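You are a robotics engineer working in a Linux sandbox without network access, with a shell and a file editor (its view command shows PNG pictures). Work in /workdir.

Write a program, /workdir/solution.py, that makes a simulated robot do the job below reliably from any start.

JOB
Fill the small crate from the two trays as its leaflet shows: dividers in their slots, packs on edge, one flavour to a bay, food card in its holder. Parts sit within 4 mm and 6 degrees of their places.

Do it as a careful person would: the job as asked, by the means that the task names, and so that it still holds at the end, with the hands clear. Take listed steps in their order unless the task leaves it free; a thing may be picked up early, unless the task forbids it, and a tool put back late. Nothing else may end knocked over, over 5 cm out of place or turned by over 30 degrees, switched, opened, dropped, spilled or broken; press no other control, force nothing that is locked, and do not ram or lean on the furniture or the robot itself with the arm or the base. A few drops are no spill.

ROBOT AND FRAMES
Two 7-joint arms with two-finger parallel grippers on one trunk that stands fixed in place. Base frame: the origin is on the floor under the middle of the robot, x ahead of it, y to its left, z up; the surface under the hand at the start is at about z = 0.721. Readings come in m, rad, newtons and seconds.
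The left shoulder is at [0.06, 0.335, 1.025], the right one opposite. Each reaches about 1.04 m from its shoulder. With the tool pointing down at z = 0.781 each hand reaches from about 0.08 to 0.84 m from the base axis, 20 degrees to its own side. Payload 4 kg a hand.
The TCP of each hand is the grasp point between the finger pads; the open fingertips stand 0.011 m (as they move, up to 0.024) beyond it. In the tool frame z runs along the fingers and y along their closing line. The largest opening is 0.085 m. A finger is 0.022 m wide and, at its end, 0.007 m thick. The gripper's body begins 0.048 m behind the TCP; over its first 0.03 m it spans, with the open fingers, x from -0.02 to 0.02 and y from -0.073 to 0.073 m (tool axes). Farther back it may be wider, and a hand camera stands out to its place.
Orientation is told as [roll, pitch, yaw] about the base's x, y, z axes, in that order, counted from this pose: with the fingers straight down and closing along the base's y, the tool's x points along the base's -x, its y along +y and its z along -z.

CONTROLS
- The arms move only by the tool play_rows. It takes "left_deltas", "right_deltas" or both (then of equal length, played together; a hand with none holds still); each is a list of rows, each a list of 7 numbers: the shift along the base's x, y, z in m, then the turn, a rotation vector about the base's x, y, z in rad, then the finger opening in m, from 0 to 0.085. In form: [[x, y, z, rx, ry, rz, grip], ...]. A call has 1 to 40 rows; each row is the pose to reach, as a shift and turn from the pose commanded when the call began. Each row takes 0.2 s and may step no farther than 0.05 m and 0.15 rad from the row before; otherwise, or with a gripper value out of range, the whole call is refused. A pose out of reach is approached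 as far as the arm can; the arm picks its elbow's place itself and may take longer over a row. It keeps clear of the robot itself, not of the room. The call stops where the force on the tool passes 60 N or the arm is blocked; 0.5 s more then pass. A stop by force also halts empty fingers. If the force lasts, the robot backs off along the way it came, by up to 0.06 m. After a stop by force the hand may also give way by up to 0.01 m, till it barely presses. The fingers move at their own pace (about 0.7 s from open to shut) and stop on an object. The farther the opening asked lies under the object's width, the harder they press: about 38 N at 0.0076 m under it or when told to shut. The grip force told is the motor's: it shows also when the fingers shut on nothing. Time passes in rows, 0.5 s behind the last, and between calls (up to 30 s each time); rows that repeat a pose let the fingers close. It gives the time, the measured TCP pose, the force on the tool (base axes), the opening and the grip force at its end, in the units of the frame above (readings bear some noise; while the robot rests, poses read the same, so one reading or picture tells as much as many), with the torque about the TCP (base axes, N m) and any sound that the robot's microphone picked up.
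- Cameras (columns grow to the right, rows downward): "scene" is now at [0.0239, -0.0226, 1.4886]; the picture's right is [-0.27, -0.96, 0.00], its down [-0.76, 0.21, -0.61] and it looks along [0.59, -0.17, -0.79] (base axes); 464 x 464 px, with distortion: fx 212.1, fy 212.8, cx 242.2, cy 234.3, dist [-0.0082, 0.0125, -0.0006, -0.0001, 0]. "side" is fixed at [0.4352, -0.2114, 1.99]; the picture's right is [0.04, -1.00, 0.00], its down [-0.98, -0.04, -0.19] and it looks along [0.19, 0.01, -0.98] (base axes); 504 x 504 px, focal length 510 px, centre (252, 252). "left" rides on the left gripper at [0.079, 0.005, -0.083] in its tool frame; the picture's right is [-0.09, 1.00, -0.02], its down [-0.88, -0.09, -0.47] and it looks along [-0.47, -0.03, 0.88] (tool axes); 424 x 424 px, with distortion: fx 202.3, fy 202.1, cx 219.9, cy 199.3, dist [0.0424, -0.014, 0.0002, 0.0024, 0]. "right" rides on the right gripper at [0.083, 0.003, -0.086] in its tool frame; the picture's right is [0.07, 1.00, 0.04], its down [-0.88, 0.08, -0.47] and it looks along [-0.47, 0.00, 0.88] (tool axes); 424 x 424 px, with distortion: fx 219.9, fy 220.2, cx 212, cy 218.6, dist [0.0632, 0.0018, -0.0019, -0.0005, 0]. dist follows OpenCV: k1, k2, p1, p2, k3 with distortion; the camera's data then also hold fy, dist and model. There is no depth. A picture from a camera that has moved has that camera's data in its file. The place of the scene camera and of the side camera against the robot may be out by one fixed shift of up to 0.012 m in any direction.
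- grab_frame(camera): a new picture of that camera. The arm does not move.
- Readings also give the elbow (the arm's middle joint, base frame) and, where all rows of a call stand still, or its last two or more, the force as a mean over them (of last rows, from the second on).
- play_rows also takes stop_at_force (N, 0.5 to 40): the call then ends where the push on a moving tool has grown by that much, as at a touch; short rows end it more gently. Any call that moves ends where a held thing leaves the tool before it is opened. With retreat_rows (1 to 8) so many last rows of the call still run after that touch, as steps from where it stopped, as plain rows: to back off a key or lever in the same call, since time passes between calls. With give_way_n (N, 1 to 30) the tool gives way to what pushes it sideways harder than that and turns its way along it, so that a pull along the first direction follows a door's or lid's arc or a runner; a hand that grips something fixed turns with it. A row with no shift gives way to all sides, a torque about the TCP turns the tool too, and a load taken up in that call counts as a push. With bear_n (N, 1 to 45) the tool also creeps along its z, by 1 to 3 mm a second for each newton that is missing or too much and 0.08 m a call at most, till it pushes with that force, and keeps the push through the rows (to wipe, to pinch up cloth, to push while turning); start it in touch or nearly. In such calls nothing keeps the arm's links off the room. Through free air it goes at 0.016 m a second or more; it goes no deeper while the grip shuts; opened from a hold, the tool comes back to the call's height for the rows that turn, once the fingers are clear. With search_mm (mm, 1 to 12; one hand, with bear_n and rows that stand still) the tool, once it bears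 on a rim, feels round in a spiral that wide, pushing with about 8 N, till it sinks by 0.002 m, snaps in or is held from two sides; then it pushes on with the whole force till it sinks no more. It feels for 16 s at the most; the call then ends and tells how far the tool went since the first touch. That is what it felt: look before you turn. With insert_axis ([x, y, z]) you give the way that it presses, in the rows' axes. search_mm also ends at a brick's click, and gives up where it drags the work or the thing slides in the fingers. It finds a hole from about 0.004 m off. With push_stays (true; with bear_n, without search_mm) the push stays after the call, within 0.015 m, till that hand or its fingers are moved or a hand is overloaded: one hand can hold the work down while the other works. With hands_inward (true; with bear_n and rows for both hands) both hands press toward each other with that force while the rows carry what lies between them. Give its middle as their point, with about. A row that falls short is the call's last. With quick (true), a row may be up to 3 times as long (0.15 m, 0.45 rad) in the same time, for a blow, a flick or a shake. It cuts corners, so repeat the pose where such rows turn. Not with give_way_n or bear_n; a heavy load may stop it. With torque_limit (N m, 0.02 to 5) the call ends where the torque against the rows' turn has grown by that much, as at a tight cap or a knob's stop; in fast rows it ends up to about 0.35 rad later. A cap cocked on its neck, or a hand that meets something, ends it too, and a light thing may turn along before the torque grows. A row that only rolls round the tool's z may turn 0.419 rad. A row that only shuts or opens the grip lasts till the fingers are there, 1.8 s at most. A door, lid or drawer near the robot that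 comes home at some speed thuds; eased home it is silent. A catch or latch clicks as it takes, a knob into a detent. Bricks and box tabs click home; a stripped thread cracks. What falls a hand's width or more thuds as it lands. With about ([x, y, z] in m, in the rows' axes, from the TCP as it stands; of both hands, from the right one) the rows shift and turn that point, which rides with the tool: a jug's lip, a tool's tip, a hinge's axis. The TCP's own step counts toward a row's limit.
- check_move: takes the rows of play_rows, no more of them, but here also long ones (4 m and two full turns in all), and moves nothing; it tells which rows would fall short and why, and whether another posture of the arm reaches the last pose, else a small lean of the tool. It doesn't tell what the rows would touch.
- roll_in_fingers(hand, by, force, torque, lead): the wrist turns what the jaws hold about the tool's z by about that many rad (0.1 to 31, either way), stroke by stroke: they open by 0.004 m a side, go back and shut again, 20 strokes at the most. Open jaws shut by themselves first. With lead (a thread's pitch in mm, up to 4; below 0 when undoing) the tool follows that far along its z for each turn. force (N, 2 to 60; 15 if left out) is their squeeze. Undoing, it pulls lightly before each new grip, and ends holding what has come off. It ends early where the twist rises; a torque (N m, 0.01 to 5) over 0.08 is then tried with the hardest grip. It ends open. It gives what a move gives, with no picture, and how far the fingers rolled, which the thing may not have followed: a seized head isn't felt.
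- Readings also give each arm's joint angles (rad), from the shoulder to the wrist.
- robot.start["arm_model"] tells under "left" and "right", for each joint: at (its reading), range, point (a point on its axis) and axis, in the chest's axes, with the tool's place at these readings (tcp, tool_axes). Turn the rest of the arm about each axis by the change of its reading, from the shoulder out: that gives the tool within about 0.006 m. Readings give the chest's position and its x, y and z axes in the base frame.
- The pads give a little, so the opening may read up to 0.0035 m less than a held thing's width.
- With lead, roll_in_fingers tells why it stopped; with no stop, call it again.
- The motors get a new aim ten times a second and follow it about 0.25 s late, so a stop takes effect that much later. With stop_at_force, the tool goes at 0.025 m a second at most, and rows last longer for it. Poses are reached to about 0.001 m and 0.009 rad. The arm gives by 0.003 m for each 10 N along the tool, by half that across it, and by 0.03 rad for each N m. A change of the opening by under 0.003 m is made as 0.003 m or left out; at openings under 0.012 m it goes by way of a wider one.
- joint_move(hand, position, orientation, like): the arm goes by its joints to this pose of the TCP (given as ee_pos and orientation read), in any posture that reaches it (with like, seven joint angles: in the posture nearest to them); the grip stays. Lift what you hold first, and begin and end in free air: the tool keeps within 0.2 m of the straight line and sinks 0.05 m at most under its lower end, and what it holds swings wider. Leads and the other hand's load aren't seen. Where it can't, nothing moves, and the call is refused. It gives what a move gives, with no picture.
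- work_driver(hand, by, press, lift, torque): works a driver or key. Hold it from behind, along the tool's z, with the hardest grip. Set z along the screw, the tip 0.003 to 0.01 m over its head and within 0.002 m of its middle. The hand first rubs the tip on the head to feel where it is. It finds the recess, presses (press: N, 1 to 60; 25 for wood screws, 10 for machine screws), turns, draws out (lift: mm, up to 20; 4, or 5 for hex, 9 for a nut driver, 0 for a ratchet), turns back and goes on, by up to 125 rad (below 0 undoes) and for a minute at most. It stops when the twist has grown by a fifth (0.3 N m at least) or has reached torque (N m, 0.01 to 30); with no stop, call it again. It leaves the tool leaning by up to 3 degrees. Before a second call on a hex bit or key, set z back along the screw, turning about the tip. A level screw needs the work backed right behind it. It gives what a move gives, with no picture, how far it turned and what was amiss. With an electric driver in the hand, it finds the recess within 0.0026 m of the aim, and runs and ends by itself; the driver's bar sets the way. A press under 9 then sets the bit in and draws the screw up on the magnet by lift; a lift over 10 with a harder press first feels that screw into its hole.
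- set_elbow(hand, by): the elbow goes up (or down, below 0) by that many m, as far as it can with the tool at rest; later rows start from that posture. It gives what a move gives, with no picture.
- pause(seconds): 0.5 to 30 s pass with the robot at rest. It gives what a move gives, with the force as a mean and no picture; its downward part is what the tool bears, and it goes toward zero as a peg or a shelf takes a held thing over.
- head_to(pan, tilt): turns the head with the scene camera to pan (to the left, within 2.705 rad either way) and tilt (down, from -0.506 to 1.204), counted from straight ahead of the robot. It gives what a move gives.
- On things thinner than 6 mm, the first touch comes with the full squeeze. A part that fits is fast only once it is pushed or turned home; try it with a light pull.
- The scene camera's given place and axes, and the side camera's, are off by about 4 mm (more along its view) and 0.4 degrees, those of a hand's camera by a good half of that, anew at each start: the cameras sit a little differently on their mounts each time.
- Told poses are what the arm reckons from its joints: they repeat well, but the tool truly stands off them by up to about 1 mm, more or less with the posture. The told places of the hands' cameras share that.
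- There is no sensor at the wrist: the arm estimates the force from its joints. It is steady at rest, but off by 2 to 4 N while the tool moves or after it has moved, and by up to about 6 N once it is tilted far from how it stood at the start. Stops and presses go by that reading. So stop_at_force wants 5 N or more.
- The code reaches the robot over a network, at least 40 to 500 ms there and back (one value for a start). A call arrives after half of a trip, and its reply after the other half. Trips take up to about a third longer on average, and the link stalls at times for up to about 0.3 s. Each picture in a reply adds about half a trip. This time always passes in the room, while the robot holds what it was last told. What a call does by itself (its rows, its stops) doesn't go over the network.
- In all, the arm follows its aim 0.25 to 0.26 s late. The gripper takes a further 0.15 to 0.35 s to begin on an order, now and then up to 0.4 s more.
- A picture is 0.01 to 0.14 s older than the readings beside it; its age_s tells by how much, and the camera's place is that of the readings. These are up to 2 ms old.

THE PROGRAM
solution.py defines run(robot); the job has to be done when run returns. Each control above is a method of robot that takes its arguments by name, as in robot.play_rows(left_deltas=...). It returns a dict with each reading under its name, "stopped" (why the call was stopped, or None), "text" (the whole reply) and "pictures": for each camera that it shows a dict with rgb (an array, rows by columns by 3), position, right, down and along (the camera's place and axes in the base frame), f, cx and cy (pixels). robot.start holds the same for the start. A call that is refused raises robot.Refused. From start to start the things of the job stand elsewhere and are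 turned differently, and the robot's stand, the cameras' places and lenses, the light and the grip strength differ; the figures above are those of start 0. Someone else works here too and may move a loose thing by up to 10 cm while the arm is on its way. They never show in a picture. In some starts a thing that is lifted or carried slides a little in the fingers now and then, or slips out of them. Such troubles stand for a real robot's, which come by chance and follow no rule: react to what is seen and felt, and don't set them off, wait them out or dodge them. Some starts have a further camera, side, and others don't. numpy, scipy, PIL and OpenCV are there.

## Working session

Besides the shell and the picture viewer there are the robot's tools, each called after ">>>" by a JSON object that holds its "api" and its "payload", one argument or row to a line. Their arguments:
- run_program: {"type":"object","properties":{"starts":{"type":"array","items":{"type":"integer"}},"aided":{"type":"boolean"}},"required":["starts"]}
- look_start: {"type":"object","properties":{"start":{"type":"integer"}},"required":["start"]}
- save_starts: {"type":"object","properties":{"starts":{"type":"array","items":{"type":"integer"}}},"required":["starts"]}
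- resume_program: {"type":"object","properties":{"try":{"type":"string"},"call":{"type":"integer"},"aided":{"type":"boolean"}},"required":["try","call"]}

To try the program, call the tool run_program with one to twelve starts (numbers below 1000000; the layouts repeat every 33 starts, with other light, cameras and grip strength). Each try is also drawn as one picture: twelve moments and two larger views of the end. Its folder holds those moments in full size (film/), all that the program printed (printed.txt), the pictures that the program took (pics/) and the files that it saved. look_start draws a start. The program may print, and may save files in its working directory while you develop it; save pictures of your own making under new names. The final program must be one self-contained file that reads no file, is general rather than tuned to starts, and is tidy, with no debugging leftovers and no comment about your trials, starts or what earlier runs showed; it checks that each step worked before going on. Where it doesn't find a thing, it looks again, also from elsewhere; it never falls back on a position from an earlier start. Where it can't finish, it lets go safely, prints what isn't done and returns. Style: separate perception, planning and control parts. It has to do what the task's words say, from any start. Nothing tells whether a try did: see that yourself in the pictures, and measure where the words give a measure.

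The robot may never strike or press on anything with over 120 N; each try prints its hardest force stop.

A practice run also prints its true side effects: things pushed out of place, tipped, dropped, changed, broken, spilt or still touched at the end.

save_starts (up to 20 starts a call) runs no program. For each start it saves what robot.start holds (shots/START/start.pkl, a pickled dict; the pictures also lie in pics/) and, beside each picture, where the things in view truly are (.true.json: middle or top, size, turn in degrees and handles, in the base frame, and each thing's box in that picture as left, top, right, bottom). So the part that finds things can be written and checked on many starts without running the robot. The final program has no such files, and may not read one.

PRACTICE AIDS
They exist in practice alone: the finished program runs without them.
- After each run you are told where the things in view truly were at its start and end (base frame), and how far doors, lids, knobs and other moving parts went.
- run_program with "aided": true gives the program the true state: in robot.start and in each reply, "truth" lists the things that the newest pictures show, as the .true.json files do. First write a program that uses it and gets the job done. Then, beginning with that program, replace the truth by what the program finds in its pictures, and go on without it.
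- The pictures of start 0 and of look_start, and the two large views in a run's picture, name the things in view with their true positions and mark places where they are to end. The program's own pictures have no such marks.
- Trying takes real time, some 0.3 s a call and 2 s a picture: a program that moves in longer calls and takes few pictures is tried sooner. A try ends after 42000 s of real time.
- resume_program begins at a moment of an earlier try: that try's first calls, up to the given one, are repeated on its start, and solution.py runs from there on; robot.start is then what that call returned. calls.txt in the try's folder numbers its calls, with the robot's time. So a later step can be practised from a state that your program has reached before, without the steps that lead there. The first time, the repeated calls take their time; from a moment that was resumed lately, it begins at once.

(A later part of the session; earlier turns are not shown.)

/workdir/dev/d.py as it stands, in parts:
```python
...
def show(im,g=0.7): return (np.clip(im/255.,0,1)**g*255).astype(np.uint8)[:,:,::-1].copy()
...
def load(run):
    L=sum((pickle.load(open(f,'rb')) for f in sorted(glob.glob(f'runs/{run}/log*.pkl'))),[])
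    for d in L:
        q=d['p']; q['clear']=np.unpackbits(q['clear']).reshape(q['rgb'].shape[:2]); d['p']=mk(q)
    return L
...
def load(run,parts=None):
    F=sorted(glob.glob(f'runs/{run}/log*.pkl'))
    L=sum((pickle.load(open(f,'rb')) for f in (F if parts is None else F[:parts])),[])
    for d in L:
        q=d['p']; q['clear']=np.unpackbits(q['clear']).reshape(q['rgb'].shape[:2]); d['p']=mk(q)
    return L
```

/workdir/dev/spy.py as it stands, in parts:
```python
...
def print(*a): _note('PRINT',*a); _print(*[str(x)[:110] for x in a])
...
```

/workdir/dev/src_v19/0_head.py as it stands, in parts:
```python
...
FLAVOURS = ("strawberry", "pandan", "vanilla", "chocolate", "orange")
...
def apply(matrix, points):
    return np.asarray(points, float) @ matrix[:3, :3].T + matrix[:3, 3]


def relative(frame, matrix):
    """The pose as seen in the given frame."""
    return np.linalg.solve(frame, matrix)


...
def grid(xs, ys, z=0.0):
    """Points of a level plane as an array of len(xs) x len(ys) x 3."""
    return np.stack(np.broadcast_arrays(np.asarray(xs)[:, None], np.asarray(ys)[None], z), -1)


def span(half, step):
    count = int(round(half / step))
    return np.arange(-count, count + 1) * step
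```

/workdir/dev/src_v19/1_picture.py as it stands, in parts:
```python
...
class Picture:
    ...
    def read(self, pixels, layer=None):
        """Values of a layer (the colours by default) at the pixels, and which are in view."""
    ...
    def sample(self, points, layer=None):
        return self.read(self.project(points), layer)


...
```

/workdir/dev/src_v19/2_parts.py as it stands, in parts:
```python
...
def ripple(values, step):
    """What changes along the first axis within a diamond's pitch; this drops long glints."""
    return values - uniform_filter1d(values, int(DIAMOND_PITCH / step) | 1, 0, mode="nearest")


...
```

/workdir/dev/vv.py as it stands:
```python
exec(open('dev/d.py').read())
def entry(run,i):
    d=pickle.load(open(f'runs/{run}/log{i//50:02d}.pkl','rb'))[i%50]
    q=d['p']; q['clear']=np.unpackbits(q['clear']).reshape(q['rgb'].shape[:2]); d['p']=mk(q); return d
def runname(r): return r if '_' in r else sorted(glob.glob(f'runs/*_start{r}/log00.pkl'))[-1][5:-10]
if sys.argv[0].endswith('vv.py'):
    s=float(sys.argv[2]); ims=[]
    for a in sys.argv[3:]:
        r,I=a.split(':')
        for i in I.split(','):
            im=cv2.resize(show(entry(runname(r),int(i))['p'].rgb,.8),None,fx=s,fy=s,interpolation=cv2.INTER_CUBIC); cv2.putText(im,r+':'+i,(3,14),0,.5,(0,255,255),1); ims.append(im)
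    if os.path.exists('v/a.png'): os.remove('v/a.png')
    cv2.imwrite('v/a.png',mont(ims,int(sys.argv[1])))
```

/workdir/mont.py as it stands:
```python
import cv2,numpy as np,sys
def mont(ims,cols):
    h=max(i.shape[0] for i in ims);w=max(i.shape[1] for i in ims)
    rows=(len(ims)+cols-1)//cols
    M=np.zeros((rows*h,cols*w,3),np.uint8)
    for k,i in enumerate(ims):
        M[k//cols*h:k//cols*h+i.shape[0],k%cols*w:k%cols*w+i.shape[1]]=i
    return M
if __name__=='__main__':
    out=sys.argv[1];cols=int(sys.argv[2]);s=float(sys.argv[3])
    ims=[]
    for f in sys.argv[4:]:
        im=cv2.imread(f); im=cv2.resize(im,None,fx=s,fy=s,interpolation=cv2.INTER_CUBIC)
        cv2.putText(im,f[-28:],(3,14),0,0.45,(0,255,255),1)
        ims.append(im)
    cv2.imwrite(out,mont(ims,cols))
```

```bash
cd /workdir && ls -la v/sight.pkl; ls runs/012_start0 | head; cat > dev/t26.py <<'E'
exec(open('dev/d.py').read())
S=pickle.load(open('v/sight.pkl','rb'))
for what in ('tray','held','crate'):
    for k in FLAVOURS:
        s=[o for o in S if o[2]==k and o[3]==what]
        M=np.array([o[8] for o in s]); 
        print(what,k[:4],len(s),'find',np.percentile([o[6] for o in s],[0,5,50]),'fit',np.percentile([o[7] for o in s],[0,5,50]),'dia',np.nanpercentile(abs(M[:,::2]),[1,5,50]),'zig',np.nanpercentile(M[:,1::2],[1,5,50]))
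for o in S:
    if o[6]<.56: print(o[:4],'%.2f %.2f'%o[6:8],o[8],(relative(o[4],o[5])[:3,3]*1e3))
E
python dev/t26.py
```

```text
-rw-r--r-- 1 agent agent 411962 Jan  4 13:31 v/sight.pkl
calls.txt
film.png
notes.txt
printed.txt
solution.py
tray stra 37 find [0.59 0.64 0.75] fit [0.68 0.74 0.83] dia [0.71 0.73 0.83] zig [0.48 0.59 0.81]
tray pand 42 find [0.59 0.64 0.73] fit [0.72 0.76 0.84] dia [0.76 0.78 0.88] zig [0.46 0.57 0.75]
tray vani 37 find [0.46 0.6  0.78] fit [0.53 0.59 0.85] dia [0.29 0.56 0.85] zig [0.57 0.63 0.85]
tray choc 32 find [0.55 0.59 0.69] fit [0.71 0.72 0.77] dia [0.71 0.75 0.85] zig [0.33 0.39 0.61]
tray oran 46 find [0.3  0.34 0.67] fit [0.25 0.33 0.74] dia [0.05 0.08 0.78] zig [-0.09  0.05  0.69]
held stra 60 find [0.34 0.7  0.85] fit [0.34 0.7  0.85] dia [0.33 0.49 0.88] zig [0.4  0.6  0.88]
held pand 55 find [0.29 0.67 0.86] fit [0.29 0.67 0.86] dia [0.56 0.66 0.91] zig [-0.09  0.35  0.77]
held vani 55 find [0.34 0.54 0.88] fit [0.34 0.54 0.88] dia [0.16 0.45 0.89] zig [0.21 0.77 0.91]
held choc 60 find [0.58 0.68 0.81] fit [0.58 0.68 0.81] dia [0.49 0.67 0.91] zig [0.15 0.33 0.71]
held oran 52 find [0.28 0.5  0.84] fit [0.28 0.5  0.84] dia [0.29 0.35 0.88] zig [0.5  0.62 0.84]
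crate stra 71 find [0.   0.14 0.67] fit [0.   0.14 0.77] dia [0.19 0.29 0.77] zig [-0.14  0.19  0.75]
crate pand 146 find [0.   0.   0.38] fit [0.   0.   0.38] dia [0.09 0.14 0.47] zig [-0.08  0.05  0.52]
crate vani 91 find [0.   0.19 0.62] fit [0.   0.21 0.76] dia [0.05 0.17 0.68] zig [-0.4   0.04  0.79]
crate choc 54 find [0.25 0.37 0.65] fit [0.22 0.36 0.71] dia [0.19 0.32 0.84] zig [0.01 0.13 0.56]
crate oran 133 find [0.   0.31 0.45] fit [0.   0.31 0.49] dia [0.06 0.15 0.51] zig [-0.08  0.1   0.46]
('019_start100', 86, 'pandan', 'crate') 0.53 0.58 [0.42 0.36 0.87 0.49] [ 0.33 -0.41  0.  ]
('019_start100', 94, 'vanilla', 'crate') 0.50 0.51 [-0.03  0.46 -0.86  0.85] [ 0.54 -3.65  0.  ]
('019_start100', 108, 'vanilla', 'crate') 0.19 0.36 [ nan  nan 0.36  nan] [  4.76 -16.1    0.  ]
('019_start100', 109, 'vanilla', 'crate') 0.29 0.34 [-0.12  0.2  -0.47  0.7 ] [-25.3   14.77   0.  ]
('019_start100', 110, 'vanilla', 'crate') 0.37 0.34 [-0.25  0.58 -0.28  0.47] [-0.7  10.15  0.  ]
('019_start100', 111, 'vanilla', 'crate') 0.33 0.43 [  nan   nan -0.36  0.6 ] [11.82 13.82  0.  ]
('019_start100', 112, 'vanilla', 'crate') 0.38 0.41 [-0.44  0.39 -0.35  0.51] [-1.13  3.58  0.  ]
('019_start100', 123, 'vanilla', 'tray') 0.54 0.58 [-0.34  0.67 -0.77  0.58] [ 0.11 -0.02  0.  ]
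('019_start100', 124, 'vanilla', 'held') 0.34 0.34 [-0.07  0.97   nan   nan] [-0.08  0.13 -2.22]
('019_start100', 136, 'vanilla', 'crate') 0.20 0.26 [-0.22  0.36   nan   nan] [-14.87 -14.8    0.  ]
('019_start100', 137, 'vanilla', 'crate') 0.31 0.31 [-0.37  0.4  -0.07  0.61] [-24.15 -15.92   0.  ]
('019_start100', 138, 'vanilla', 'crate') 0.38 0.37 [-0.24  0.56 -0.38  0.48] [-0.41  9.93  0.  ]
('019_start100', 139, 'vanilla', 'crate') 0.32 0.43 [ nan  nan -0.4  0.5] [12.19 13.92  0.  ]
('019_start100', 140, 'vanilla', 'crate') 0.39 0.42 [-0.49  0.48 -0.31  0.46] [-1.1  4.8  0. ]
('019_start100', 151, 'vanilla', 'tray') 0.46 0.53 [-0.27  0.63 -0.73  0.54] [-0.34  0.29  0.  ]
('019_start100', 163, 'vanilla', 'crate') 0.24 0.42 [  nan   nan -0.42   nan] [  0.34 -16.16   0.  ]
('019_start100', 164, 'vanilla', 'crate') 0.29 0.37 [-0.19  0.25 -0.47  0.69] [-25.33  15.85   0.  ]
('019_start100', 165, 'vanilla', 'crate') 0.39 0.37 [-0.28  0.55 -0.33  0.48] [-0.49  9.65  0.  ]
('019_start100', 166, 'vanilla', 'crate') 0.31 0.21 [-0.13 -0.41 -0.35  0.69] [-23.02 -10.01   0.  ]
('019_start100', 167, 'vanilla', 'crate') 0.43 0.43 [-0.43  0.41 -0.4   0.51] [-0.87  3.2   0.  ]
('019_start100', 190, 'vanilla', 'crate') 0.21 0.31 [0.22 0.5   nan  nan] [ 16.5  -17.39   0.  ]
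('019_start100', 191, 'vanilla', 'crate') 0.27 0.34 [0.31  nan 0.28 0.55] [21.62  8.63  0.  ]
('019_start100', 192, 'vanilla', 'crate') 0.39 0.38 [-0.27  0.57 -0.36  0.48] [-0.57  9.87  0.  ]
('019_start100', 193, 'vanilla', 'crate') 0.34 0.26 [ 0.29 -0.13  0.23  0.7 ] [-22.57   5.15   0.  ]
('019_start100', 194, 'vanilla', 'crate') 0.43 0.43 [-0.42  0.43 -0.41  0.52] [-0.65  2.66  0.  ]
('019_start100', 216, 'chocolate', 'crate') 0.48 0.60 [0.55 0.48 0.78 0.4 ] [-0.65  0.72  0.  ]
('019_start100', 221, 'orange', 'crate') 0.52 0.55 [0.39 0.71 0.77 0.26] [-1.09  1.52  0.  ]
('019_start100', 225, 'orange', 'crate') 0.54 0.59 [0.49 0.75 0.76 0.29] [ 0.26 -0.18  0.  ]
('019_start100', 234, 'orange', 'crate') 0.00 0.00 [nan nan nan nan] [0. 0. 0.]
('019_start100', 235, 'orange', 'crate') 0.41 0.51 [0.08  nan 0.89 0.62] [0.  0.8 0. ]
('019_start100', 236, 'orange', 'crate') 0.41 0.49 [0.01  nan 0.89 0.69] [0.14 0.15 0.  ]
('019_start100', 237, 'vanilla', 'crate') 0.29 0.81 [  nan   nan -0.79  0.84] [ -0.86 -19.15   0.  ]
('019_start105', 73, 'chocolate', 'crate') 0.54 0.61 [0.65 0.5  0.8  0.17] [ 0.16 -0.01  0.  ]
('019_start105', 89, 'orange', 'crate') 0.46 0.51 [0.06 0.57 0.89 0.63] [0.01 3.37 0.  ]
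('019_start105', 90, 'orange', 'crate') 0.53 0.59 [0.19 0.89 0.85 0.6 ] [-0.61  0.83  0.  ]
('019_start105', 98, 'orange', 'crate') 0.00 0.00 [nan nan nan nan] [0. 0. 0.]
('019_start105', 99, 'pandan', 'crate') 0.25 0.39 [ nan  nan 0.43 0.3 ] [-21.26 -14.77   0.  ]
('019_start105', 100, 'pandan', 'crate') 0.55 0.72 [0.52  nan 0.91 0.75] [0.03 0.32 0.  ]
('019_start105', 100, 'strawberry', 'crate') 0.52 0.86 [0.84  nan 0.88  nan] [0.59 0.52 0.  ]
('019_start113', 101, 'orange', 'crate') 0.56 0.79 [ nan  nan 0.87 0.59] [0.29 0.21 0.  ]
('019_start113', 101, 'orange', 'crate') 0.37 0.50 [ nan  nan 0.46 0.59] [-18.7   -9.26   0.  ]
('019_start113', 102, 'pandan', 'crate') 0.39 0.55 [  nan   nan -0.48  0.72] [-23.34   2.65   0.  ]
('019_start118', 54, 'orange', 'tray') 0.54 0.64 [0.87 0.9  0.29  nan] [0.06 0.08 0.  ]
('019_start118', 56, 'orange', 'held') 0.28 0.28 [-0.29  0.26   nan   nan] [-0.   -0.49  8.11]
('019_start118', 57, 'orange', 'tray') 0.36 0.36 [-0.5   0.82 -0.07  0.27] [5.71 4.3  0.  ]
('019_start118', 69, 'pandan', 'crate') 0.00 0.00 [nan nan nan nan] [ 0. -0.  0.]
('019_start118', 70, 'pandan', 'crate') 0.36 0.33 [0.13 0.04 0.59 0.47] [-17.11  11.47   0.  ]
('019_start118', 71, 'pandan', 'crate') 0.33 0.31 [-0.39  0.27 -0.14  0.55] [ 2.33 11.81  0.  ]
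('019_start118', 72, 'pandan', 'crate') 0.34 0.34 [0.27 0.41 0.24 0.69] [-21.15 -13.8    0.  ]
('019_start118', 73, 'pandan', 'crate') 0.37 0.39 [-0.45  0.62 -0.14  0.58] [-2.81  8.47  0.  ]
('019_start118', 96, 'pandan', 'crate') 0.00 0.00 [nan nan nan nan] [0. 0. 0.]
('019_start118', 97, 'pandan', 'crate') 0.33 0.33 [0.1  0.1  0.56 0.55] [-16.81  12.06   0.  ]
('019_start118', 98, 'pandan', 'crate') 0.32 0.32 [-0.34  0.34 -0.14  0.63] [ 2.11 11.63  0.  ]
('019_start118', 99, 'pandan', 'crate') 0.33 0.32 [-0.09  0.45 -0.43  0.44] [-20.91  12.05   0.  ]
('019_start118', 100, 'pandan', 'crate') 0.42 0.38 [-0.4   0.65 -0.16  0.59] [-3.17  0.14  0.  ]
('019_start118', 124, 'pandan', 'held') 0.55 0.55 [ 0.7   0.69  0.61 -0.08] [ 0.39 -0.25  0.37]
('019_start118', 128, 'pandan', 'held') 0.29 0.29 [-0.29  0.31   nan   nan] [-1.58  0.16 -0.28]
('019_start118', 140, 'pandan', 'crate') 0.00 0.00 [nan nan nan nan] [0. 0. 0.]
('019_start118', 141, 'pandan', 'crate') 0.32 0.32 [0.16 0.02 0.53 0.53] [-16.68  11.66   0.  ]
('019_start118', 142, 'pandan', 'crate') 0.40 0.38 [-0.39  0.25 -0.32  0.61] [2.59 4.69 0.  ]
('019_start118', 143, 'pandan', 'crate') 0.33 0.33 [-0.17  0.5  -0.43  0.3 ] [-21.84  17.03   0.  ]
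('019_start118', 144, 'pandan', 'crate') 0.36 0.37 [-0.38  0.56 -0.29  0.33] [-2.52 -9.97  0.  ]
('019_start118', 175, 'pandan', 'crate') 0.00 0.00 [nan nan nan nan] [0. 0. 0.]
('019_start118', 176, 'pandan', 'crate') 0.32 0.28 [0.05 0.   0.51 0.56] [-16.37   9.17   0.  ]
('019_start118', 177, 'pandan', 'crate') 0.33 0.28 [-0.22  0.47 -0.11  0.6 ] [ 1.6 13.4  0. ]
('019_start118', 178, 'pandan', 'crate') 0.33 0.35 [-0.15  0.29 -0.46  0.61] [  4.44 -13.73   0.  ]
('019_start118', 179, 'pandan', 'crate') 0.43 0.41 [-0.45  0.62 -0.19  0.65] [-2.95  1.09  0.  ]
('019_start118', 222, 'orange', 'tray') 0.33 0.33 [-0.36  0.1    nan  0.47] [ -6.72 -15.92   0.  ]
('019_start118', 234, 'orange', 'crate') 0.38 0.39 [-0.37  0.25 -0.5   0.33] [20.76 -0.33  0.  ]
('019_start118', 235, 'orange', 'crate') 0.36 0.35 [0.16 0.17 0.59 0.42] [-15.78  -8.41   0.  ]
('019_start118', 236, 'orange', 'crate') 0.36 0.36 [-0.23  0.44 -0.44  0.4 ] [-21.43   2.05   0.  ]
('019_start118', 237, 'orange', 'crate') 0.39 0.33 [-0.42  0.28 -0.33  0.14] [ 1.55 14.63  0.  ]
('019_start118', 238, 'orange', 'crate') 0.34 0.32 [-0.53  0.55 -0.14  0.05] [15.03  2.32  0.  ]
('019_start118', 257, 'orange', 'tray') 0.39 0.40 [ 0.16 -0.11  0.76  0.65] [5.44 4.95 0.  ]
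('019_start118', 269, 'orange', 'crate') 0.31 0.41 [-0.33  0.41 -0.56  0.27] [-10.49 -18.58   0.  ]
('019_start118', 270, 'orange', 'crate') 0.38 0.37 [-0.2   0.34 -0.48  0.51] [-24.18  16.51   0.  ]
('019_start118', 271, 'orange', 'crate') 0.36 0.34 [-0.19  0.35 -0.49  0.33] [-21.87   2.16   0.  ]
('019_start118', 272, 'orange', 'crate') 0.34 0.31 [0.27 0.31 0.33 0.33] [-4.29 10.61  0.  ]
('019_start118', 273, 'orange', 'crate') 0.36 0.42 [0.6  0.58 0.29 0.13] [-9.87 10.99  0.  ]
('019_start118', 292, 'orange', 'tray') 0.37 0.35 [-0.05 -0.09  0.78  0.72] [4.97 1.94 0.  ]
('019_start118', 304, 'orange', 'crate') 0.29 0.29 [-0.36  0.22 -0.28  0.24] [18.87  8.05  0.  ]
('019_start118', 305, 'orange', 'crate') 0.36 0.33 [0.19 0.08 0.52 0.51] [-15.6    6.88   0.  ]
('019_start118', 306, 'orange', 'crate') 0.35 0.34 [-0.17  0.46 -0.46  0.33] [-21.6   2.4   0. ]
('019_start118', 307, 'orange', 'crate') 0.35 0.31 [0.3  0.57 0.25 0.22] [ 23.54 -11.04   0.  ]
('019_start118', 308, 'orange', 'crate') 0.35 0.33 [-0.54  0.51 -0.1   0.21] [14.86  2.31  0.  ]
('019_start118', 327, 'orange', 'tray') 0.31 0.25 [-0.03  0.61 -0.38  0.13] [24.42 -3.47  0.  ]
('019_start118', 339, 'orange', 'crate') 0.31 0.32 [-0.37  0.18 -0.37  0.25] [20.49  0.57  0.  ]
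('019_start118', 340, 'orange', 'crate') 0.38 0.46 [ nan  nan 0.4  0.62] [ 23.82 -14.54   0.  ]
('019_start118', 341, 'orange', 'crate') 0.36 0.36 [-0.19  0.42 -0.47  0.42] [-21.39   2.02   0.  ]
('019_start118', 342, 'orange', 'crate') 0.39 0.38 [0.58 0.43 0.23 0.21] [15.24  9.2   0.  ]
('019_start118', 343, 'orange', 'crate') 0.34 0.32 [-0.42  0.45 -0.19  0.28] [23.78  3.69  0.  ]
('019_start118', 366, 'orange', 'tray') 0.30 0.32 [-0.34  0.67 -0.27  0.05] [17.25 -7.55  0.  ]
('019_start118', 378, 'orange', 'crate') 0.43 0.48 [0.38 0.46 0.61 0.4 ] [21.77 11.44  0.  ]
('019_start118', 379, 'orange', 'crate') 0.48 0.45 [0.49 0.06 0.57 0.46] [-15.01  10.99   0.  ]
('019_start118', 380, 'orange', 'crate') 0.39 0.37 [-0.11  0.56 -0.51  0.43] [-21.55   8.32   0.  ]
('019_start118', 381, 'orange', 'crate') 0.44 0.46 [0.31 0.53 0.66 0.27] [-7.68  7.4   0.  ]
('019_start118', 382, 'orange', 'crate') 0.43 0.44 [0.44 0.11 0.58 0.44] [-15.4    1.55   0.  ]
('019_start118', 397, 'orange', 'tray') 0.45 0.45 [0.83 0.81 0.08 0.07] [0.33 4.83 0.  ]
('019_start118', 409, 'orange', 'crate') 0.45 0.49 [0.36 0.44 0.65 0.44] [21.84 11.34  0.  ]
('019_start118', 410, 'orange', 'crate') 0.43 0.46 [0.52 0.13 0.58 0.36] [-14.93  -6.47   0.  ]
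('019_start118', 411, 'orange', 'crate') 0.40 0.37 [-0.2   0.46 -0.47  0.46] [-21.68   8.6    0.  ]
('019_start118', 412, 'orange', 'crate') 0.45 0.49 [0.35 0.51 0.7  0.28] [-7.75  7.16  0.  ]
('019_start118', 413, 'orange', 'crate') 0.42 0.39 [ 0.28 -0.18  0.68  0.52] [-6.17  2.61  0.  ]
('019_start118', 428, 'orange', 'tray') 0.40 0.41 [ 0.8   0.75  0.07 -0.03] [-0.14  3.38  0.  ]
('019_start118', 440, 'orange', 'crate') 0.45 0.51 [0.41 0.52 0.65 0.42] [21.34 11.11  0.  ]
('019_start118', 441, 'orange', 'crate') 0.48 0.50 [0.59 0.14 0.58 0.46] [-15.11  -6.7    0.  ]
('019_start118', 442, 'orange', 'crate') 0.38 0.40 [-0.25  0.4  -0.57  0.33] [-22.01   5.41   0.  ]
('019_start118', 443, 'orange', 'crate') 0.45 0.48 [0.34 0.53 0.67 0.33] [-7.63  7.55  0.  ]
('019_start118', 444, 'orange', 'crate') 0.40 0.40 [0.37 0.06 0.56 0.41] [-15.13   1.5    0.  ]
('019_start118', 459, 'orange', 'tray') 0.43 0.42 [ 0.83  0.79  0.08 -0.09] [-0.13  4.48  0.  ]
('019_start118', 471, 'orange', 'crate') 0.46 0.49 [0.35 0.52 0.66 0.41] [21.81 11.3   0.  ]
('019_start118', 472, 'orange', 'crate') 0.46 0.49 [0.53 0.24 0.58 0.42] [-15.07  -6.64   0.  ]
('019_start118', 473, 'orange', 'crate') 0.39 0.36 [-0.1   0.54 -0.5   0.5 ] [-21.53   8.12   0.  ]
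('019_start118', 474, 'orange', 'crate') 0.48 0.50 [0.41 0.53 0.67 0.27] [-7.85  7.4   0.  ]
('019_start118', 475, 'orange', 'crate') 0.41 0.42 [0.45 0.07 0.55 0.36] [-15.45   1.74   0.  ]
('019_start119', 90, 'orange', 'tray') 0.49 0.53 [0.57 0.79 0.56 0.12] [0.31 0.19 0.  ]
('019_start119', 102, 'orange', 'crate') 0.45 0.49 [0.65 0.28 0.37 0.61] [-21.98   9.64   0.  ]
('019_start119', 103, 'orange', 'crate') 0.34 0.34 [0.27 0.08 0.55 0.29] [-16.6   1.2   0. ]
('019_start119', 104, 'orange', 'crate') 0.37 0.35 [0.18 0.37 0.5  0.41] [-20.03  13.84   0.  ]
('019_start119', 105, 'orange', 'crate') 0.44 0.47 [0.42 0.31 0.76 0.08] [21.57  1.5   0.  ]
('019_start119', 106, 'orange', 'crate') 0.37 0.36 [0.67 0.47 0.06 0.22] [15.41  7.03  0.  ]
('019_start119', 117, 'orange', 'tray') 0.45 0.49 [0.55 0.74 0.51 0.06] [0.02 0.34 0.  ]
('019_start119', 129, 'orange', 'crate') 0.46 0.50 [0.68 0.31 0.39 0.52] [-22.05   9.53   0.  ]
('019_start119', 130, 'orange', 'crate') 0.38 0.37 [0.37 0.11 0.47 0.43] [-15.92  -8.2    0.  ]
('019_start119', 131, 'orange', 'crate') 0.41 0.37 [-0.24  0.52 -0.36  0.57] [0.57 6.99 0.  ]
('019_start119', 132, 'orange', 'crate') 0.43 0.46 [0.41 0.3  0.73 0.08] [21.62  1.89  0.  ]
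('019_start119', 133, 'orange', 'crate') 0.37 0.38 [0.41 0.59 0.32 0.21] [24.04  4.37  0.  ]
('019_start119', 144, 'orange', 'tray') 0.46 0.51 [0.56 0.76 0.52 0.13] [0.36 0.15 0.  ]
('019_start119', 156, 'orange', 'crate') 0.48 0.52 [0.69 0.32 0.38 0.66] [-21.93   9.99   0.  ]
('019_start119', 157, 'orange', 'crate') 0.37 0.34 [0.34 0.24 0.35 0.4 ] [-15.56  -8.55   0.  ]
('019_start119', 158, 'orange', 'crate') 0.38 0.37 [-0.23  0.32 -0.63  0.15] [23.84 -3.7   0.  ]
('019_start119', 159, 'orange', 'crate') 0.43 0.46 [0.43 0.29 0.72 0.09] [21.7   1.78  0.  ]
('019_start119', 160, 'orange', 'crate') 0.37 0.33 [0.35 0.66 0.21 0.26] [23.59 -5.31  0.  ]
('019_start119', 171, 'orange', 'tray') 0.49 0.54 [0.59 0.76 0.58 0.12] [0.38 0.18 0.  ]
('019_start119', 183, 'orange', 'crate') 0.46 0.50 [0.68 0.28 0.39 0.58] [-22.08   9.71   0.  ]
('019_start119', 184, 'orange', 'crate') 0.35 0.33 [0.39 0.13 0.35 0.37] [-15.66  -8.32   0.  ]
('019_start119', 185, 'orange', 'crate') 0.35 0.35 [-0.34  0.46 -0.24  0.51] [-0.01 -1.08  0.  ]
('019_start119', 186, 'orange', 'crate') 0.41 0.46 [0.42 0.24 0.74 0.13] [21.44  1.75  0.  ]
('019_start119', 187, 'orange', 'crate') 0.41 0.40 [-0.46  0.52 -0.19  0.67] [-4.91 -0.07  0.  ]
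('019_start119', 201, 'orange', 'crate') 0.37 0.44 [ nan 0.32 0.48 0.47] [-20.37  -2.42   0.  ]
('019_start119', 202, 'orange', 'crate') 0.48 0.51 [0.07 0.54 0.84 0.73] [0.33 2.49 0.  ]
('019_start119', 203, 'pandan', 'crate') 0.30 0.87 [ nan  nan 0.88 0.84] [  0.17 -20.13   0.  ]
('019_start120', 43, 'strawberry', 'held') 0.35 0.35 [0.33 0.39  nan  nan] [-0.94  0.54  0.33]
('019_start120', 55, 'strawberry', 'crate') 0.00 0.00 [nan nan nan nan] [-0.  0.  0.]
('019_start120', 56, 'strawberry', 'crate') 0.38 0.37 [0.37 0.28 0.3  0.64] [18.82  8.58  0.  ]
('019_start120', 57, 'strawberry', 'crate') 0.40 0.39 [-0.34  0.46 -0.25  0.76] [ 0.99 11.88  0.  ]
('019_start120', 58, 'strawberry', 'crate') 0.32 0.33 [-0.32  0.27 -0.3   0.5 ] [-17.6    1.57   0.  ]
('019_start120', 59, 'strawberry', 'crate') 0.41 0.40 [-0.43  0.48 -0.39  0.29] [23.52 -3.48  0.  ]
('019_start120', 82, 'strawberry', 'crate') 0.00 0.00 [nan nan nan nan] [0. 0. 0.]
('019_start120', 83, 'strawberry', 'crate') 0.35 0.34 [ 0.53  0.49  0.29 -0.16] [-9.38 -2.26  0.  ]
('019_start120', 84, 'strawberry', 'crate') 0.40 0.38 [-0.13  0.58 -0.58  0.3 ] [-21.99   4.99   0.  ]
('019_start120', 85, 'strawberry', 'crate') 0.29 0.28 [-0.18  0.19 -0.35  0.45] [-18.54  -2.19   0.  ]
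('019_start120', 86, 'strawberry', 'crate') 0.36 0.36 [-0.31  0.31 -0.51  0.14] [-22.82  -6.86   0.  ]
('019_start120', 98, 'strawberry', 'held') 0.34 0.34 [0.31 0.4   nan  nan] [-1.72  0.8  -1.06]
('019_start120', 110, 'strawberry', 'crate') 0.00 0.00 [nan nan nan nan] [ 0. -0.  0.]
('019_start120', 111, 'strawberry', 'crate') 0.32 0.33 [ 0.48  0.52  0.32 -0.17] [-9.49 -1.9   0.  ]
('019_start120', 112, 'strawberry', 'crate') 0.38 0.37 [-0.23  0.46 -0.54  0.22] [-21.83   4.7    0.  ]
('019_start120', 113, 'strawberry', 'crate') 0.33 0.35 [0.32 0.27 0.39 0.43] [-18.64  15.22   0.  ]
('019_start120', 114, 'strawberry', 'crate') 0.37 0.38 [-0.35  0.31 -0.57  0.13] [-22.47  -5.66   0.  ]
('019_start120', 137, 'strawberry', 'crate') 0.00 0.00 [nan nan nan nan] [-0.  0.  0.]
('019_start120', 138, 'strawberry', 'crate') 0.39 0.36 [ 0.51  0.48  0.35 -0.08] [-9.01 -2.64  0.  ]
('019_start120', 139, 'strawberry', 'crate') 0.38 0.35 [-0.23  0.33 -0.49  0.33] [-22.21   3.76   0.  ]
('019_start120', 140, 'strawberry', 'crate') 0.32 0.30 [-0.42  0.47 -0.25 -0.01] [17.14  6.93  0.  ]
('019_start120', 141, 'strawberry', 'crate') 0.40 0.41 [-0.34  0.33 -0.56  0.28] [-21.99  -6.76   0.  ]
('019_start120', 169, 'pandan', 'crate') 0.00 0.00 [nan nan nan nan] [ 0. -0.  0.]
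('019_start120', 170, 'pandan', 'crate') 0.36 0.38 [0.28 0.12 0.58 0.42] [-17.01  -2.76   0.  ]
('019_start120', 171, 'pandan', 'crate') 0.44 0.46 [-0.45  0.41 -0.58  0.25] [-22.16   9.4    0.  ]
('019_start120', 172, 'pandan', 'crate') 0.33 0.51 [0.14 0.27 0.85 0.8 ] [-0.02 19.52  0.  ]
('019_start120', 173, 'pandan', 'crate') 0.34 0.32 [-0.41  0.53 -0.11  0.41] [-0.8   2.36  0.  ]
('019_start120', 196, 'pandan', 'crate') 0.00 0.00 [nan nan nan nan] [ 0. -0.  0.]
('019_start120', 197, 'pandan', 'crate') 0.36 0.38 [0.27 0.14 0.57 0.41] [-16.76  -2.84   0.  ]
('019_start120', 198, 'pandan', 'crate') 0.35 0.40 [-0.27  0.4  -0.49  0.52] [-21.58   8.22   0.  ]
('019_start120', 199, 'pandan', 'crate') 0.34 0.34 [-0.15  0.64 -0.42  0.32] [-20.09  -3.12   0.  ]
('019_start120', 200, 'pandan', 'crate') 0.31 0.28 [-0.27  0.4  -0.28  0.16] [22.76 11.29  0.  ]
('019_start120', 223, 'pandan', 'crate') 0.00 0.00 [nan nan nan nan] [-0.  0.  0.]
('019_start120', 224, 'pandan', 'crate') 0.37 0.38 [0.28 0.16 0.57 0.41] [-16.73   2.66   0.  ]
('019_start120', 225, 'pandan', 'crate') 0.32 0.36 [-0.27  0.43 -0.42  0.37] [-21.63   8.06   0.  ]
('019_start120', 226, 'pandan', 'crate') 0.38 0.36 [-0.29  0.35 -0.48  0.28] [-20.78 -15.27   0.  ]
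('019_start120', 227, 'pandan', 'crate') 0.33 0.30 [-0.35  0.39 -0.23  0.27] [23.09 11.31  0.  ]
('019_start120', 250, 'pandan', 'crate') 0.00 0.00 [nan nan nan nan] [ 0. -0.  0.]
('019_start120', 251, 'pandan', 'crate') 0.36 0.33 [-0.33  0.07 -0.46  0.3 ] [-14.88   9.33   0.  ]
('019_start120', 252, 'pandan', 'crate') 0.38 0.41 [-0.34  0.46 -0.55  0.2 ] [-22.01  10.16   0.  ]
('019_start120', 253, 'pandan', 'crate') 0.39 0.40 [-0.3   0.54 -0.4   0.49] [-18.75   8.89   0.  ]
('019_start120', 254, 'pandan', 'crate') 0.32 0.28 [-0.33  0.55 -0.15  0.2 ] [-0.4   3.24  0.  ]
('019_start120', 277, 'pandan', 'crate') 0.00 0.00 [nan nan nan nan] [-0.  0.  0.]
('019_start120', 278, 'pandan', 'crate') 0.35 0.32 [0.16 0.15 0.38 0.69] [-23.23 -12.75   0.  ]
('019_start120', 279, 'pandan', 'crate') 0.33 0.30 [-0.32  0.44 -0.33  0.01] [ 1.15 -2.7   0.  ]
('019_start120', 280, 'pandan', 'crate') 0.33 0.37 [-0.22  0.27 -0.47  0.56] [-21.4    3.21   0.  ]
('019_start120', 281, 'pandan', 'crate') 0.30 0.32 [-0.38  0.46 -0.18  0.36] [-0.84  1.64  0.  ]
('019_start120', 304, 'pandan', 'crate') 0.00 0.00 [nan nan nan nan] [ 0. -0.  0.]
('019_start120', 305, 'pandan', 'crate') 0.38 0.33 [0.15 0.22 0.38 0.73] [-23.52 -15.02   0.  ]
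('019_start120', 306, 'pandan', 'crate') 0.32 0.33 [-0.43  0.21 -0.19  0.52] [ 1.94 11.42  0.  ]
('019_start120', 307, 'pandan', 'crate') 0.30 0.33 [-0.15  0.32 -0.43  0.51] [-21.04   4.94   0.  ]
('019_start120', 308, 'pandan', 'crate') 0.31 0.32 [ 0.22 -0.07  0.46  0.61] [-21.15 -11.42   0.  ]
('019_start120', 331, 'pandan', 'crate') 0.00 0.00 [nan nan nan nan] [0. 0. 0.]
('019_start120', 332, 'pandan', 'crate') 0.39 0.35 [ 0.27 -0.09  0.57  0.46] [-14.78  11.02   0.  ]
('019_start120', 333, 'pandan', 'crate') 0.30 0.32 [-0.11  0.58 -0.49  0.16] [-22.03  14.88   0.  ]
('019_start120', 334, 'pandan', 'crate') 0.36 0.37 [-0.29  0.36 -0.4   0.54] [-21.04   3.07   0.  ]
('019_start120', 335, 'pandan', 'crate') 0.30 0.39 [-0.41  0.5  -0.26  0.52] [-0.81 -8.67  0.  ]
('019_start120', 358, 'pandan', 'crate') 0.00 0.00 [nan nan nan nan] [ 0. -0.  0.]
('019_start120', 359, 'pandan', 'crate') 0.36 0.36 [0.28 0.2  0.54 0.31] [-14.86  15.83   0.  ]
('019_start120', 360, 'pandan', 'crate') 0.33 0.34 [-0.14  0.52 -0.5   0.27] [-22.53   4.35   0.  ]
('019_start120', 361, 'pandan', 'crate') 0.37 0.38 [-0.29  0.29 -0.41  0.62] [-21.52   4.15   0.  ]
('019_start120', 362, 'pandan', 'crate') 0.33 0.32 [-0.4   0.51 -0.19  0.26] [-1.17 -3.86  0.  ]
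('019_start122', 98, 'orange', 'crate') 0.54 0.55 [0.01 0.83 0.9  0.72] [ 0.82 -0.08  0.  ]
('019_start122', 102, 'orange', 'crate') 0.51 0.48 [  nan  0.71 -0.52  0.15] [-0.78 -9.91  0.  ]
('019_start122', 103, 'orange', 'crate') 0.54 0.57 [0.1  0.85 0.84 0.76] [ 0.59 -0.93  0.  ]
('019_start122', 103, 'pandan', 'crate') 0.41 0.56 [  nan   nan -0.51  0.66] [-23.23   0.24   0.  ]
('019_start129', 66, 'vanilla', 'held') 0.53 0.53 [-0.85  0.79 -0.22  0.26] [-0.51  0.14  0.08]
('019_start129', 85, 'orange', 'held') 0.49 0.49 [0.29 0.94  nan  nan] [-0.53  0.21  0.87]
('019_start129', 86, 'orange', 'held') 0.51 0.51 [0.33 0.94  nan  nan] [-0.61  0.15  1.36]
('019_start129', 87, 'orange', 'crate') 0.56 0.59 [0.2  0.79 0.88 0.64] [1.66 0.34 0.  ]
('019_start129', 89, 'orange', 'held') 0.48 0.48 [0.28 0.94  nan  nan] [-0.84  0.05 -0.31]
('019_start129', 90, 'orange', 'held') 0.51 0.51 [0.33 0.94  nan  nan] [-0.69  0.09 -0.34]
('019_start129', 103, 'orange', 'crate') 0.37 0.81 [ nan  nan 0.82 0.79] [ -0.63 -18.77   0.  ]
('019_start129', 104, 'pandan', 'crate') 0.38 0.54 [  nan   nan -0.51  0.59] [-22.97 -15.81   0.  ]
('019_start131', 59, 'pandan', 'crate') 0.00 0.00 [nan nan nan nan] [-0.  0.  0.]
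('019_start131', 60, 'pandan', 'crate') 0.40 0.39 [0.29 0.05 0.62 0.43] [-15.48  -1.77   0.  ]
('019_start131', 61, 'pandan', 'crate') 0.38 0.38 [-0.38  0.5  -0.42  0.14] [-22.49   6.79   0.  ]
('019_start131', 62, 'pandan', 'crate') 0.35 0.28 [ 0.22 -0.17  0.41  0.55] [-17.99 -16.06   0.  ]
('019_start131', 63, 'pandan', 'crate') 0.35 0.34 [-0.26  0.5  -0.31  0.42] [ 1.05 -0.88  0.  ]
('019_start131', 102, 'pandan', 'crate') 0.00 0.00 [nan nan nan nan] [0. 0. 0.]
('019_start131', 103, 'pandan', 'crate') 0.35 0.30 [0.11 0.07 0.41 0.72] [-23.4  -11.53   0.  ]
('019_start131', 104, 'pandan', 'crate') 0.32 0.31 [0.18 0.46 0.29 0.52] [-21.89  -5.38   0.  ]
('019_start131', 105, 'pandan', 'crate') 0.39 0.32 [-0.27 -0.09 -0.38  0.67] [-22.65  -6.54   0.  ]
('019_start131', 106, 'pandan', 'crate') 0.37 0.34 [-0.29  0.54 -0.34  0.29] [-21.95   0.42   0.  ]
('019_start131', 129, 'pandan', 'crate') 0.00 0.00 [nan nan nan nan] [0. 0. 0.]
('019_start131', 130, 'pandan', 'crate') 0.30 0.42 [  nan   nan -0.43  0.4 ] [5.84 1.27 0.  ]
('019_start131', 131, 'pandan', 'crate') 0.26 0.30 [ nan  nan 0.41 0.05] [24.63  3.47  0.  ]
('019_start131', 132, 'pandan', 'crate') 0.44 0.37 [-0.3   0.02 -0.44  0.69] [-22.85  -6.62   0.  ]
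('019_start131', 133, 'pandan', 'crate') 0.34 0.32 [-0.29  0.16 -0.44  0.32] [-21.72  16.21   0.  ]
('019_start131', 163, 'pandan', 'crate') 0.00 0.00 [nan nan nan nan] [0. 0. 0.]
('019_start131', 164, 'pandan', 'crate') 0.27 0.37 [  nan   nan -0.32  0.5 ] [5.14 1.36 0.  ]
('019_start131', 165, 'pandan', 'crate') 0.26 0.26 [-0.28  0.44 -0.16  0.26] [-0.22 -4.18  0.  ]
('019_start131', 166, 'pandan', 'crate') 0.41 0.35 [-0.32 -0.05 -0.41  0.69] [-23.05  -6.35   0.  ]
('019_start131', 167, 'pandan', 'crate') 0.34 0.35 [-0.29  0.49 -0.35  0.38] [-14.33 -11.11   0.  ]
('019_start131', 197, 'pandan', 'crate') 0.00 0.00 [nan nan nan nan] [0. 0. 0.]
('019_start131', 198, 'pandan', 'crate') 0.30 0.29 [0.04 0.11 0.42 0.73] [-23.49 -10.77   0.  ]
('019_start131', 199, 'pandan', 'crate') 0.30 0.30 [-0.33  0.37 -0.22  0.33] [ 0.5  -3.56  0.  ]
('019_start131', 200, 'pandan', 'crate') 0.44 0.37 [-0.33 -0.05 -0.44  0.71] [-22.66  -6.81   0.  ]
('019_start131', 201, 'pandan', 'crate') 0.38 0.38 [-0.36  0.39 -0.4   0.37] [-21.53  15.45   0.  ]
('019_start131', 225, 'vanilla', 'held') 0.52 0.52 [-0.91  0.76 -0.27 -0.02] [-0.41 -0.06  2.42]
('019_start131', 226, 'vanilla', 'held') 0.54 0.54 [-0.89  0.77 -0.17  0.36] [-0.07  0.2   2.31]
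('019_start131', 244, 'vanilla', 'crate') 0.00 0.00 [nan nan nan nan] [0. 0. 0.]
('019_start131', 245, 'vanilla', 'crate') 0.29 0.38 [  nan   nan -0.36  0.45] [5.12 2.95 0.  ]
('019_start131', 246, 'vanilla', 'crate') 0.29 0.27 [-0.29  0.44 -0.17  0.29] [ 0.32 -3.79  0.  ]
('019_start131', 247, 'vanilla', 'crate') 0.36 0.26 [-0.3  -0.38 -0.43  0.42] [-23.68 -15.37   0.  ]
('019_start131', 248, 'vanilla', 'crate') 0.49 0.47 [-0.41  0.59 -0.45  0.56] [-0.95 -1.2   0.  ]
('019_start131', 279, 'vanilla', 'crate') 0.00 0.00 [nan nan nan nan] [0. 0. 0.]
('019_start131', 280, 'vanilla', 'crate') 0.31 0.32 [0.14 0.25 0.45 0.51] [-24.36  15.31   0.  ]
('019_start131', 281, 'vanilla', 'crate') 0.34 0.35 [-0.37  0.06 -0.42  0.45] [1.41 4.51 0.  ]
('019_start131', 282, 'vanilla', 'crate') 0.38 0.29 [-0.29 -0.37 -0.49  0.51] [-23.68 -15.2    0.  ]
('019_start131', 283, 'vanilla', 'crate') 0.44 0.43 [-0.39  0.54 -0.36  0.57] [-0.58 -1.58  0.  ]
('019_start131', 314, 'vanilla', 'crate') 0.00 0.00 [nan nan nan nan] [0. 0. 0.]
('019_start131', 315, 'vanilla', 'crate') 0.28 0.28 [0.02 0.03 0.46 0.72] [-24.05 -14.91   0.  ]
('019_start131', 316, 'vanilla', 'crate') 0.33 0.41 [-0.32  0.12 -0.58  0.48] [-21.95  15.68   0.  ]
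('019_start131', 317, 'vanilla', 'crate') 0.37 0.26 [-0.3  -0.49 -0.41  0.58] [-23.49 -14.69   0.  ]
('019_start131', 318, 'vanilla', 'crate') 0.46 0.45 [-0.38  0.6  -0.41  0.56] [-1.03 -1.32  0.  ]
('019_start131', 349, 'vanilla', 'crate') 0.00 0.00 [nan nan nan nan] [0. 0. 0.]
('019_start131', 350, 'vanilla', 'crate') 0.33 0.23 [-0.19 -0.29 -0.39  0.45] [-11.2    8.65   0.  ]
('019_start131', 351, 'vanilla', 'crate') 0.27 0.21 [-0.29  0.06 -0.18  0.25] [  9.25 -15.32   0.  ]
('019_start131', 352, 'vanilla', 'crate') 0.39 0.29 [-0.33 -0.35 -0.45  0.47] [-23.87 -15.32   0.  ]
('019_start131', 353, 'vanilla', 'crate') 0.45 0.44 [-0.39  0.58 -0.38  0.55] [-0.89 -0.72  0.  ]
('019_start131', 400, 'orange', 'crate') 0.47 0.51 [0.67 0.38 0.54 0.23] [ 5.35 -5.77  0.  ]
('019_start131', 401, 'orange', 'crate') 0.32 0.30 [0.23 0.12 0.4  0.44] [-16.82  10.29   0.  ]
('019_start131', 402, 'orange', 'crate') 0.30 0.28 [-0.31  0.47 -0.12  0.38] [-0.2  -2.15  0.  ]
('019_start131', 403, 'orange', 'crate') 0.49 0.53 [0.49 0.47 0.67 0.34] [ -0.84 -15.39   0.  ]
('019_start131', 404, 'orange', 'crate') 0.34 0.31 [-0.53  0.23 -0.15  0.28] [17.62  3.67  0.  ]
('019_start131', 440, 'orange', 'crate') 0.47 0.49 [0.48 0.22 0.68 0.33] [17.5  -6.89  0.  ]
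('019_start131', 441, 'orange', 'crate') 0.30 0.25 [-0.33  0.14 -0.16  0.39] [-14.59 -16.23   0.  ]
('019_start131', 442, 'orange', 'crate') 0.32 0.37 [-0.35  0.31 -0.22  0.79] [0.5  9.28 0.  ]
('019_start131', 443, 'orange', 'crate') 0.50 0.53 [0.52 0.5  0.65 0.32] [ -0.64 -15.49   0.  ]
('019_start131', 444, 'orange', 'crate') 0.34 0.34 [-0.47  0.57 -0.37 -0.26] [24.68 13.9   0.  ]
('019_start131', 475, 'orange', 'crate') 0.48 0.50 [0.51 0.23 0.69 0.34] [17.41 -6.9   0.  ]
('019_start131', 476, 'orange', 'crate') 0.33 0.41 [  nan   nan -0.47  0.28] [18.59 16.53  0.  ]
('019_start131', 477, 'orange', 'crate') 0.35 0.32 [-0.37  0.45 -0.19  0.39] [ -0.25 -10.88   0.  ]
('019_start131', 478, 'orange', 'crate') 0.52 0.55 [0.53 0.52 0.66 0.34] [ -0.8  -15.62   0.  ]
('019_start131', 479, 'orange', 'crate') 0.34 0.35 [-0.48  0.58 -0.38 -0.27] [24.67 14.03  0.  ]
('019_start131', 516, 'orange', 'crate') 0.48 0.53 [0.67 0.39 0.58 0.2 ] [ 5.06 -6.37  0.  ]
('019_start131', 517, 'orange', 'crate') 0.31 0.32 [0.17 0.1  0.52 0.41] [-16.5   10.93   0.  ]
('019_start131', 518, 'orange', 'crate') 0.35 0.30 [-0.36  0.35 -0.29  0.1 ] [ -0.69 -12.12   0.  ]
('019_start131', 519, 'orange', 'crate') 0.51 0.53 [0.49 0.52 0.67 0.33] [ -0.72 -15.73   0.  ]
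('019_start131', 520, 'orange', 'crate') 0.31 0.77 [0.87 0.82 0.6  0.9 ] [ 0.58 23.33  0.  ]
('019_start99', 102, 'chocolate', 'crate') 0.25 0.22 [-0.32 -0.06 -0.18  0.37] [-18.19   9.48   0.  ]
('019_start99', 103, 'chocolate', 'crate') 0.40 0.38 [0.33 0.02 0.59 0.39] [-15.04  -0.05   0.  ]
('019_start99', 104, 'chocolate', 'crate') 0.32 0.29 [-0.1   0.48 -0.25  0.61] [ 2.08 12.75  0.  ]
('019_start99', 105, 'chocolate', 'crate') 0.29 0.31 [0.53 0.25 0.2  0.13] [ 14.34 -12.75   0.  ]
('019_start99', 106, 'chocolate', 'crate') 0.40 0.41 [-0.54  0.5  -0.28  0.32] [15.28 -1.22  0.  ]
('019_start99', 117, 'chocolate', 'tray') 0.55 0.74 [0.76 0.44 0.85  nan] [ 0.04 -0.02  0.  ]
('019_start99', 124, 'chocolate', 'crate') 0.56 0.62 [0.86 0.34 0.63 0.33] [0.24 0.11 0.  ]
('019_start99', 125, 'orange', 'tray') 0.56 0.65 [0.78 0.66 0.7  0.19] [ 0.26 -0.33  0.  ]
('019_start99', 140, 'orange', 'crate') 0.45 0.50 [0.5  0.65  nan 0.33] [24.8  15.19  0.  ]
('019_start99', 141, 'pandan', 'crate') 0.22 0.50 [  nan   nan -0.51  0.47] [-25.04 -18.9    0.  ]
```

```bash
cd /workdir && cat > dev/t27.py <<'E'
exec(open('dev/vv.py').read())
S=pickle.load(open('v/sight.pkl','rb'))
xs,ys=span(.1,.00025),span(.013,.00025)
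out={}
cur=None
for o in S:
    if o[3]=='tray' and o[7]>.72:
        if cur!=o[0]: cur=o[0]; L=load(cur)
        p=L[o[1]]['p']; c,seen=p.sample(apply(o[5],grid(xs,ys)))
        out.setdefault(o[2],[]).append(c)
pickle.dump(out,open('v/tops.pkl','wb'))
ims=[];M={}
for k in FLAVOURS:
    C=out[k]; G=[np.log(c[...,:2].mean(-1)+20) for c in C]; G=[ripple(g,.00025)[240:-240,32:-32] for g in G]
    ref=G[0]
    for it in range(4):
        A=[];B=[]
        for c,g in zip(C,G):
            best=None
            for fl in (1,-1):
                m=cv2.matchTemplate(np.pad(g[::fl,::fl],((8,8),(5,5))),ref,cv2.TM_CCOEFF_NORMED); i,j=np.unravel_index(m.argmax(),m.shape)
                if best is None or m.max()>best[0]: best=(m.max(),fl,i-8,j-5)
            A.append(best)
        mi,mj=np.round(np.mean([a[2:] for a in A],0)).astype(int)
        ref=np.mean([np.roll(g[::a[1],::a[1]],(mi-a[2],mj-a[3]),(0,1)) for g,a in zip(G,A)],0)
    mean=np.median([np.roll(c[::a[1],::a[1]],(mi-a[2],mj-a[3]),(0,1)) for c,a in zip(C,A)],0)
    print(k,len(C),np.percentile([a[0] for a in A],[0,10,50]),np.std([a[2:] for a in A],0)/4)
    M[k]=mean; ims.append(show(mean.transpose(1,0,2)[::-1],1))
pickle.dump(M,open('v/means.pkl','wb'))
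cv2.imwrite('v/a.png',cv2.resize(np.vstack(ims),None,fx=1.5,fy=1.5))
E
python dev/t27.py
```

```text
strawberry 36 [0.76 0.82 0.93] [0.08 0.13]
pandan 42 [0.73 0.84 0.91] [0.07 0.16]
vanilla 33 [0.88 0.91 0.96] [0.11 0.09]
chocolate 29 [0.81 0.88 0.91] [0.14 0.17]
orange 26 [0.27 0.89 0.92] [0.2  0.17]
```

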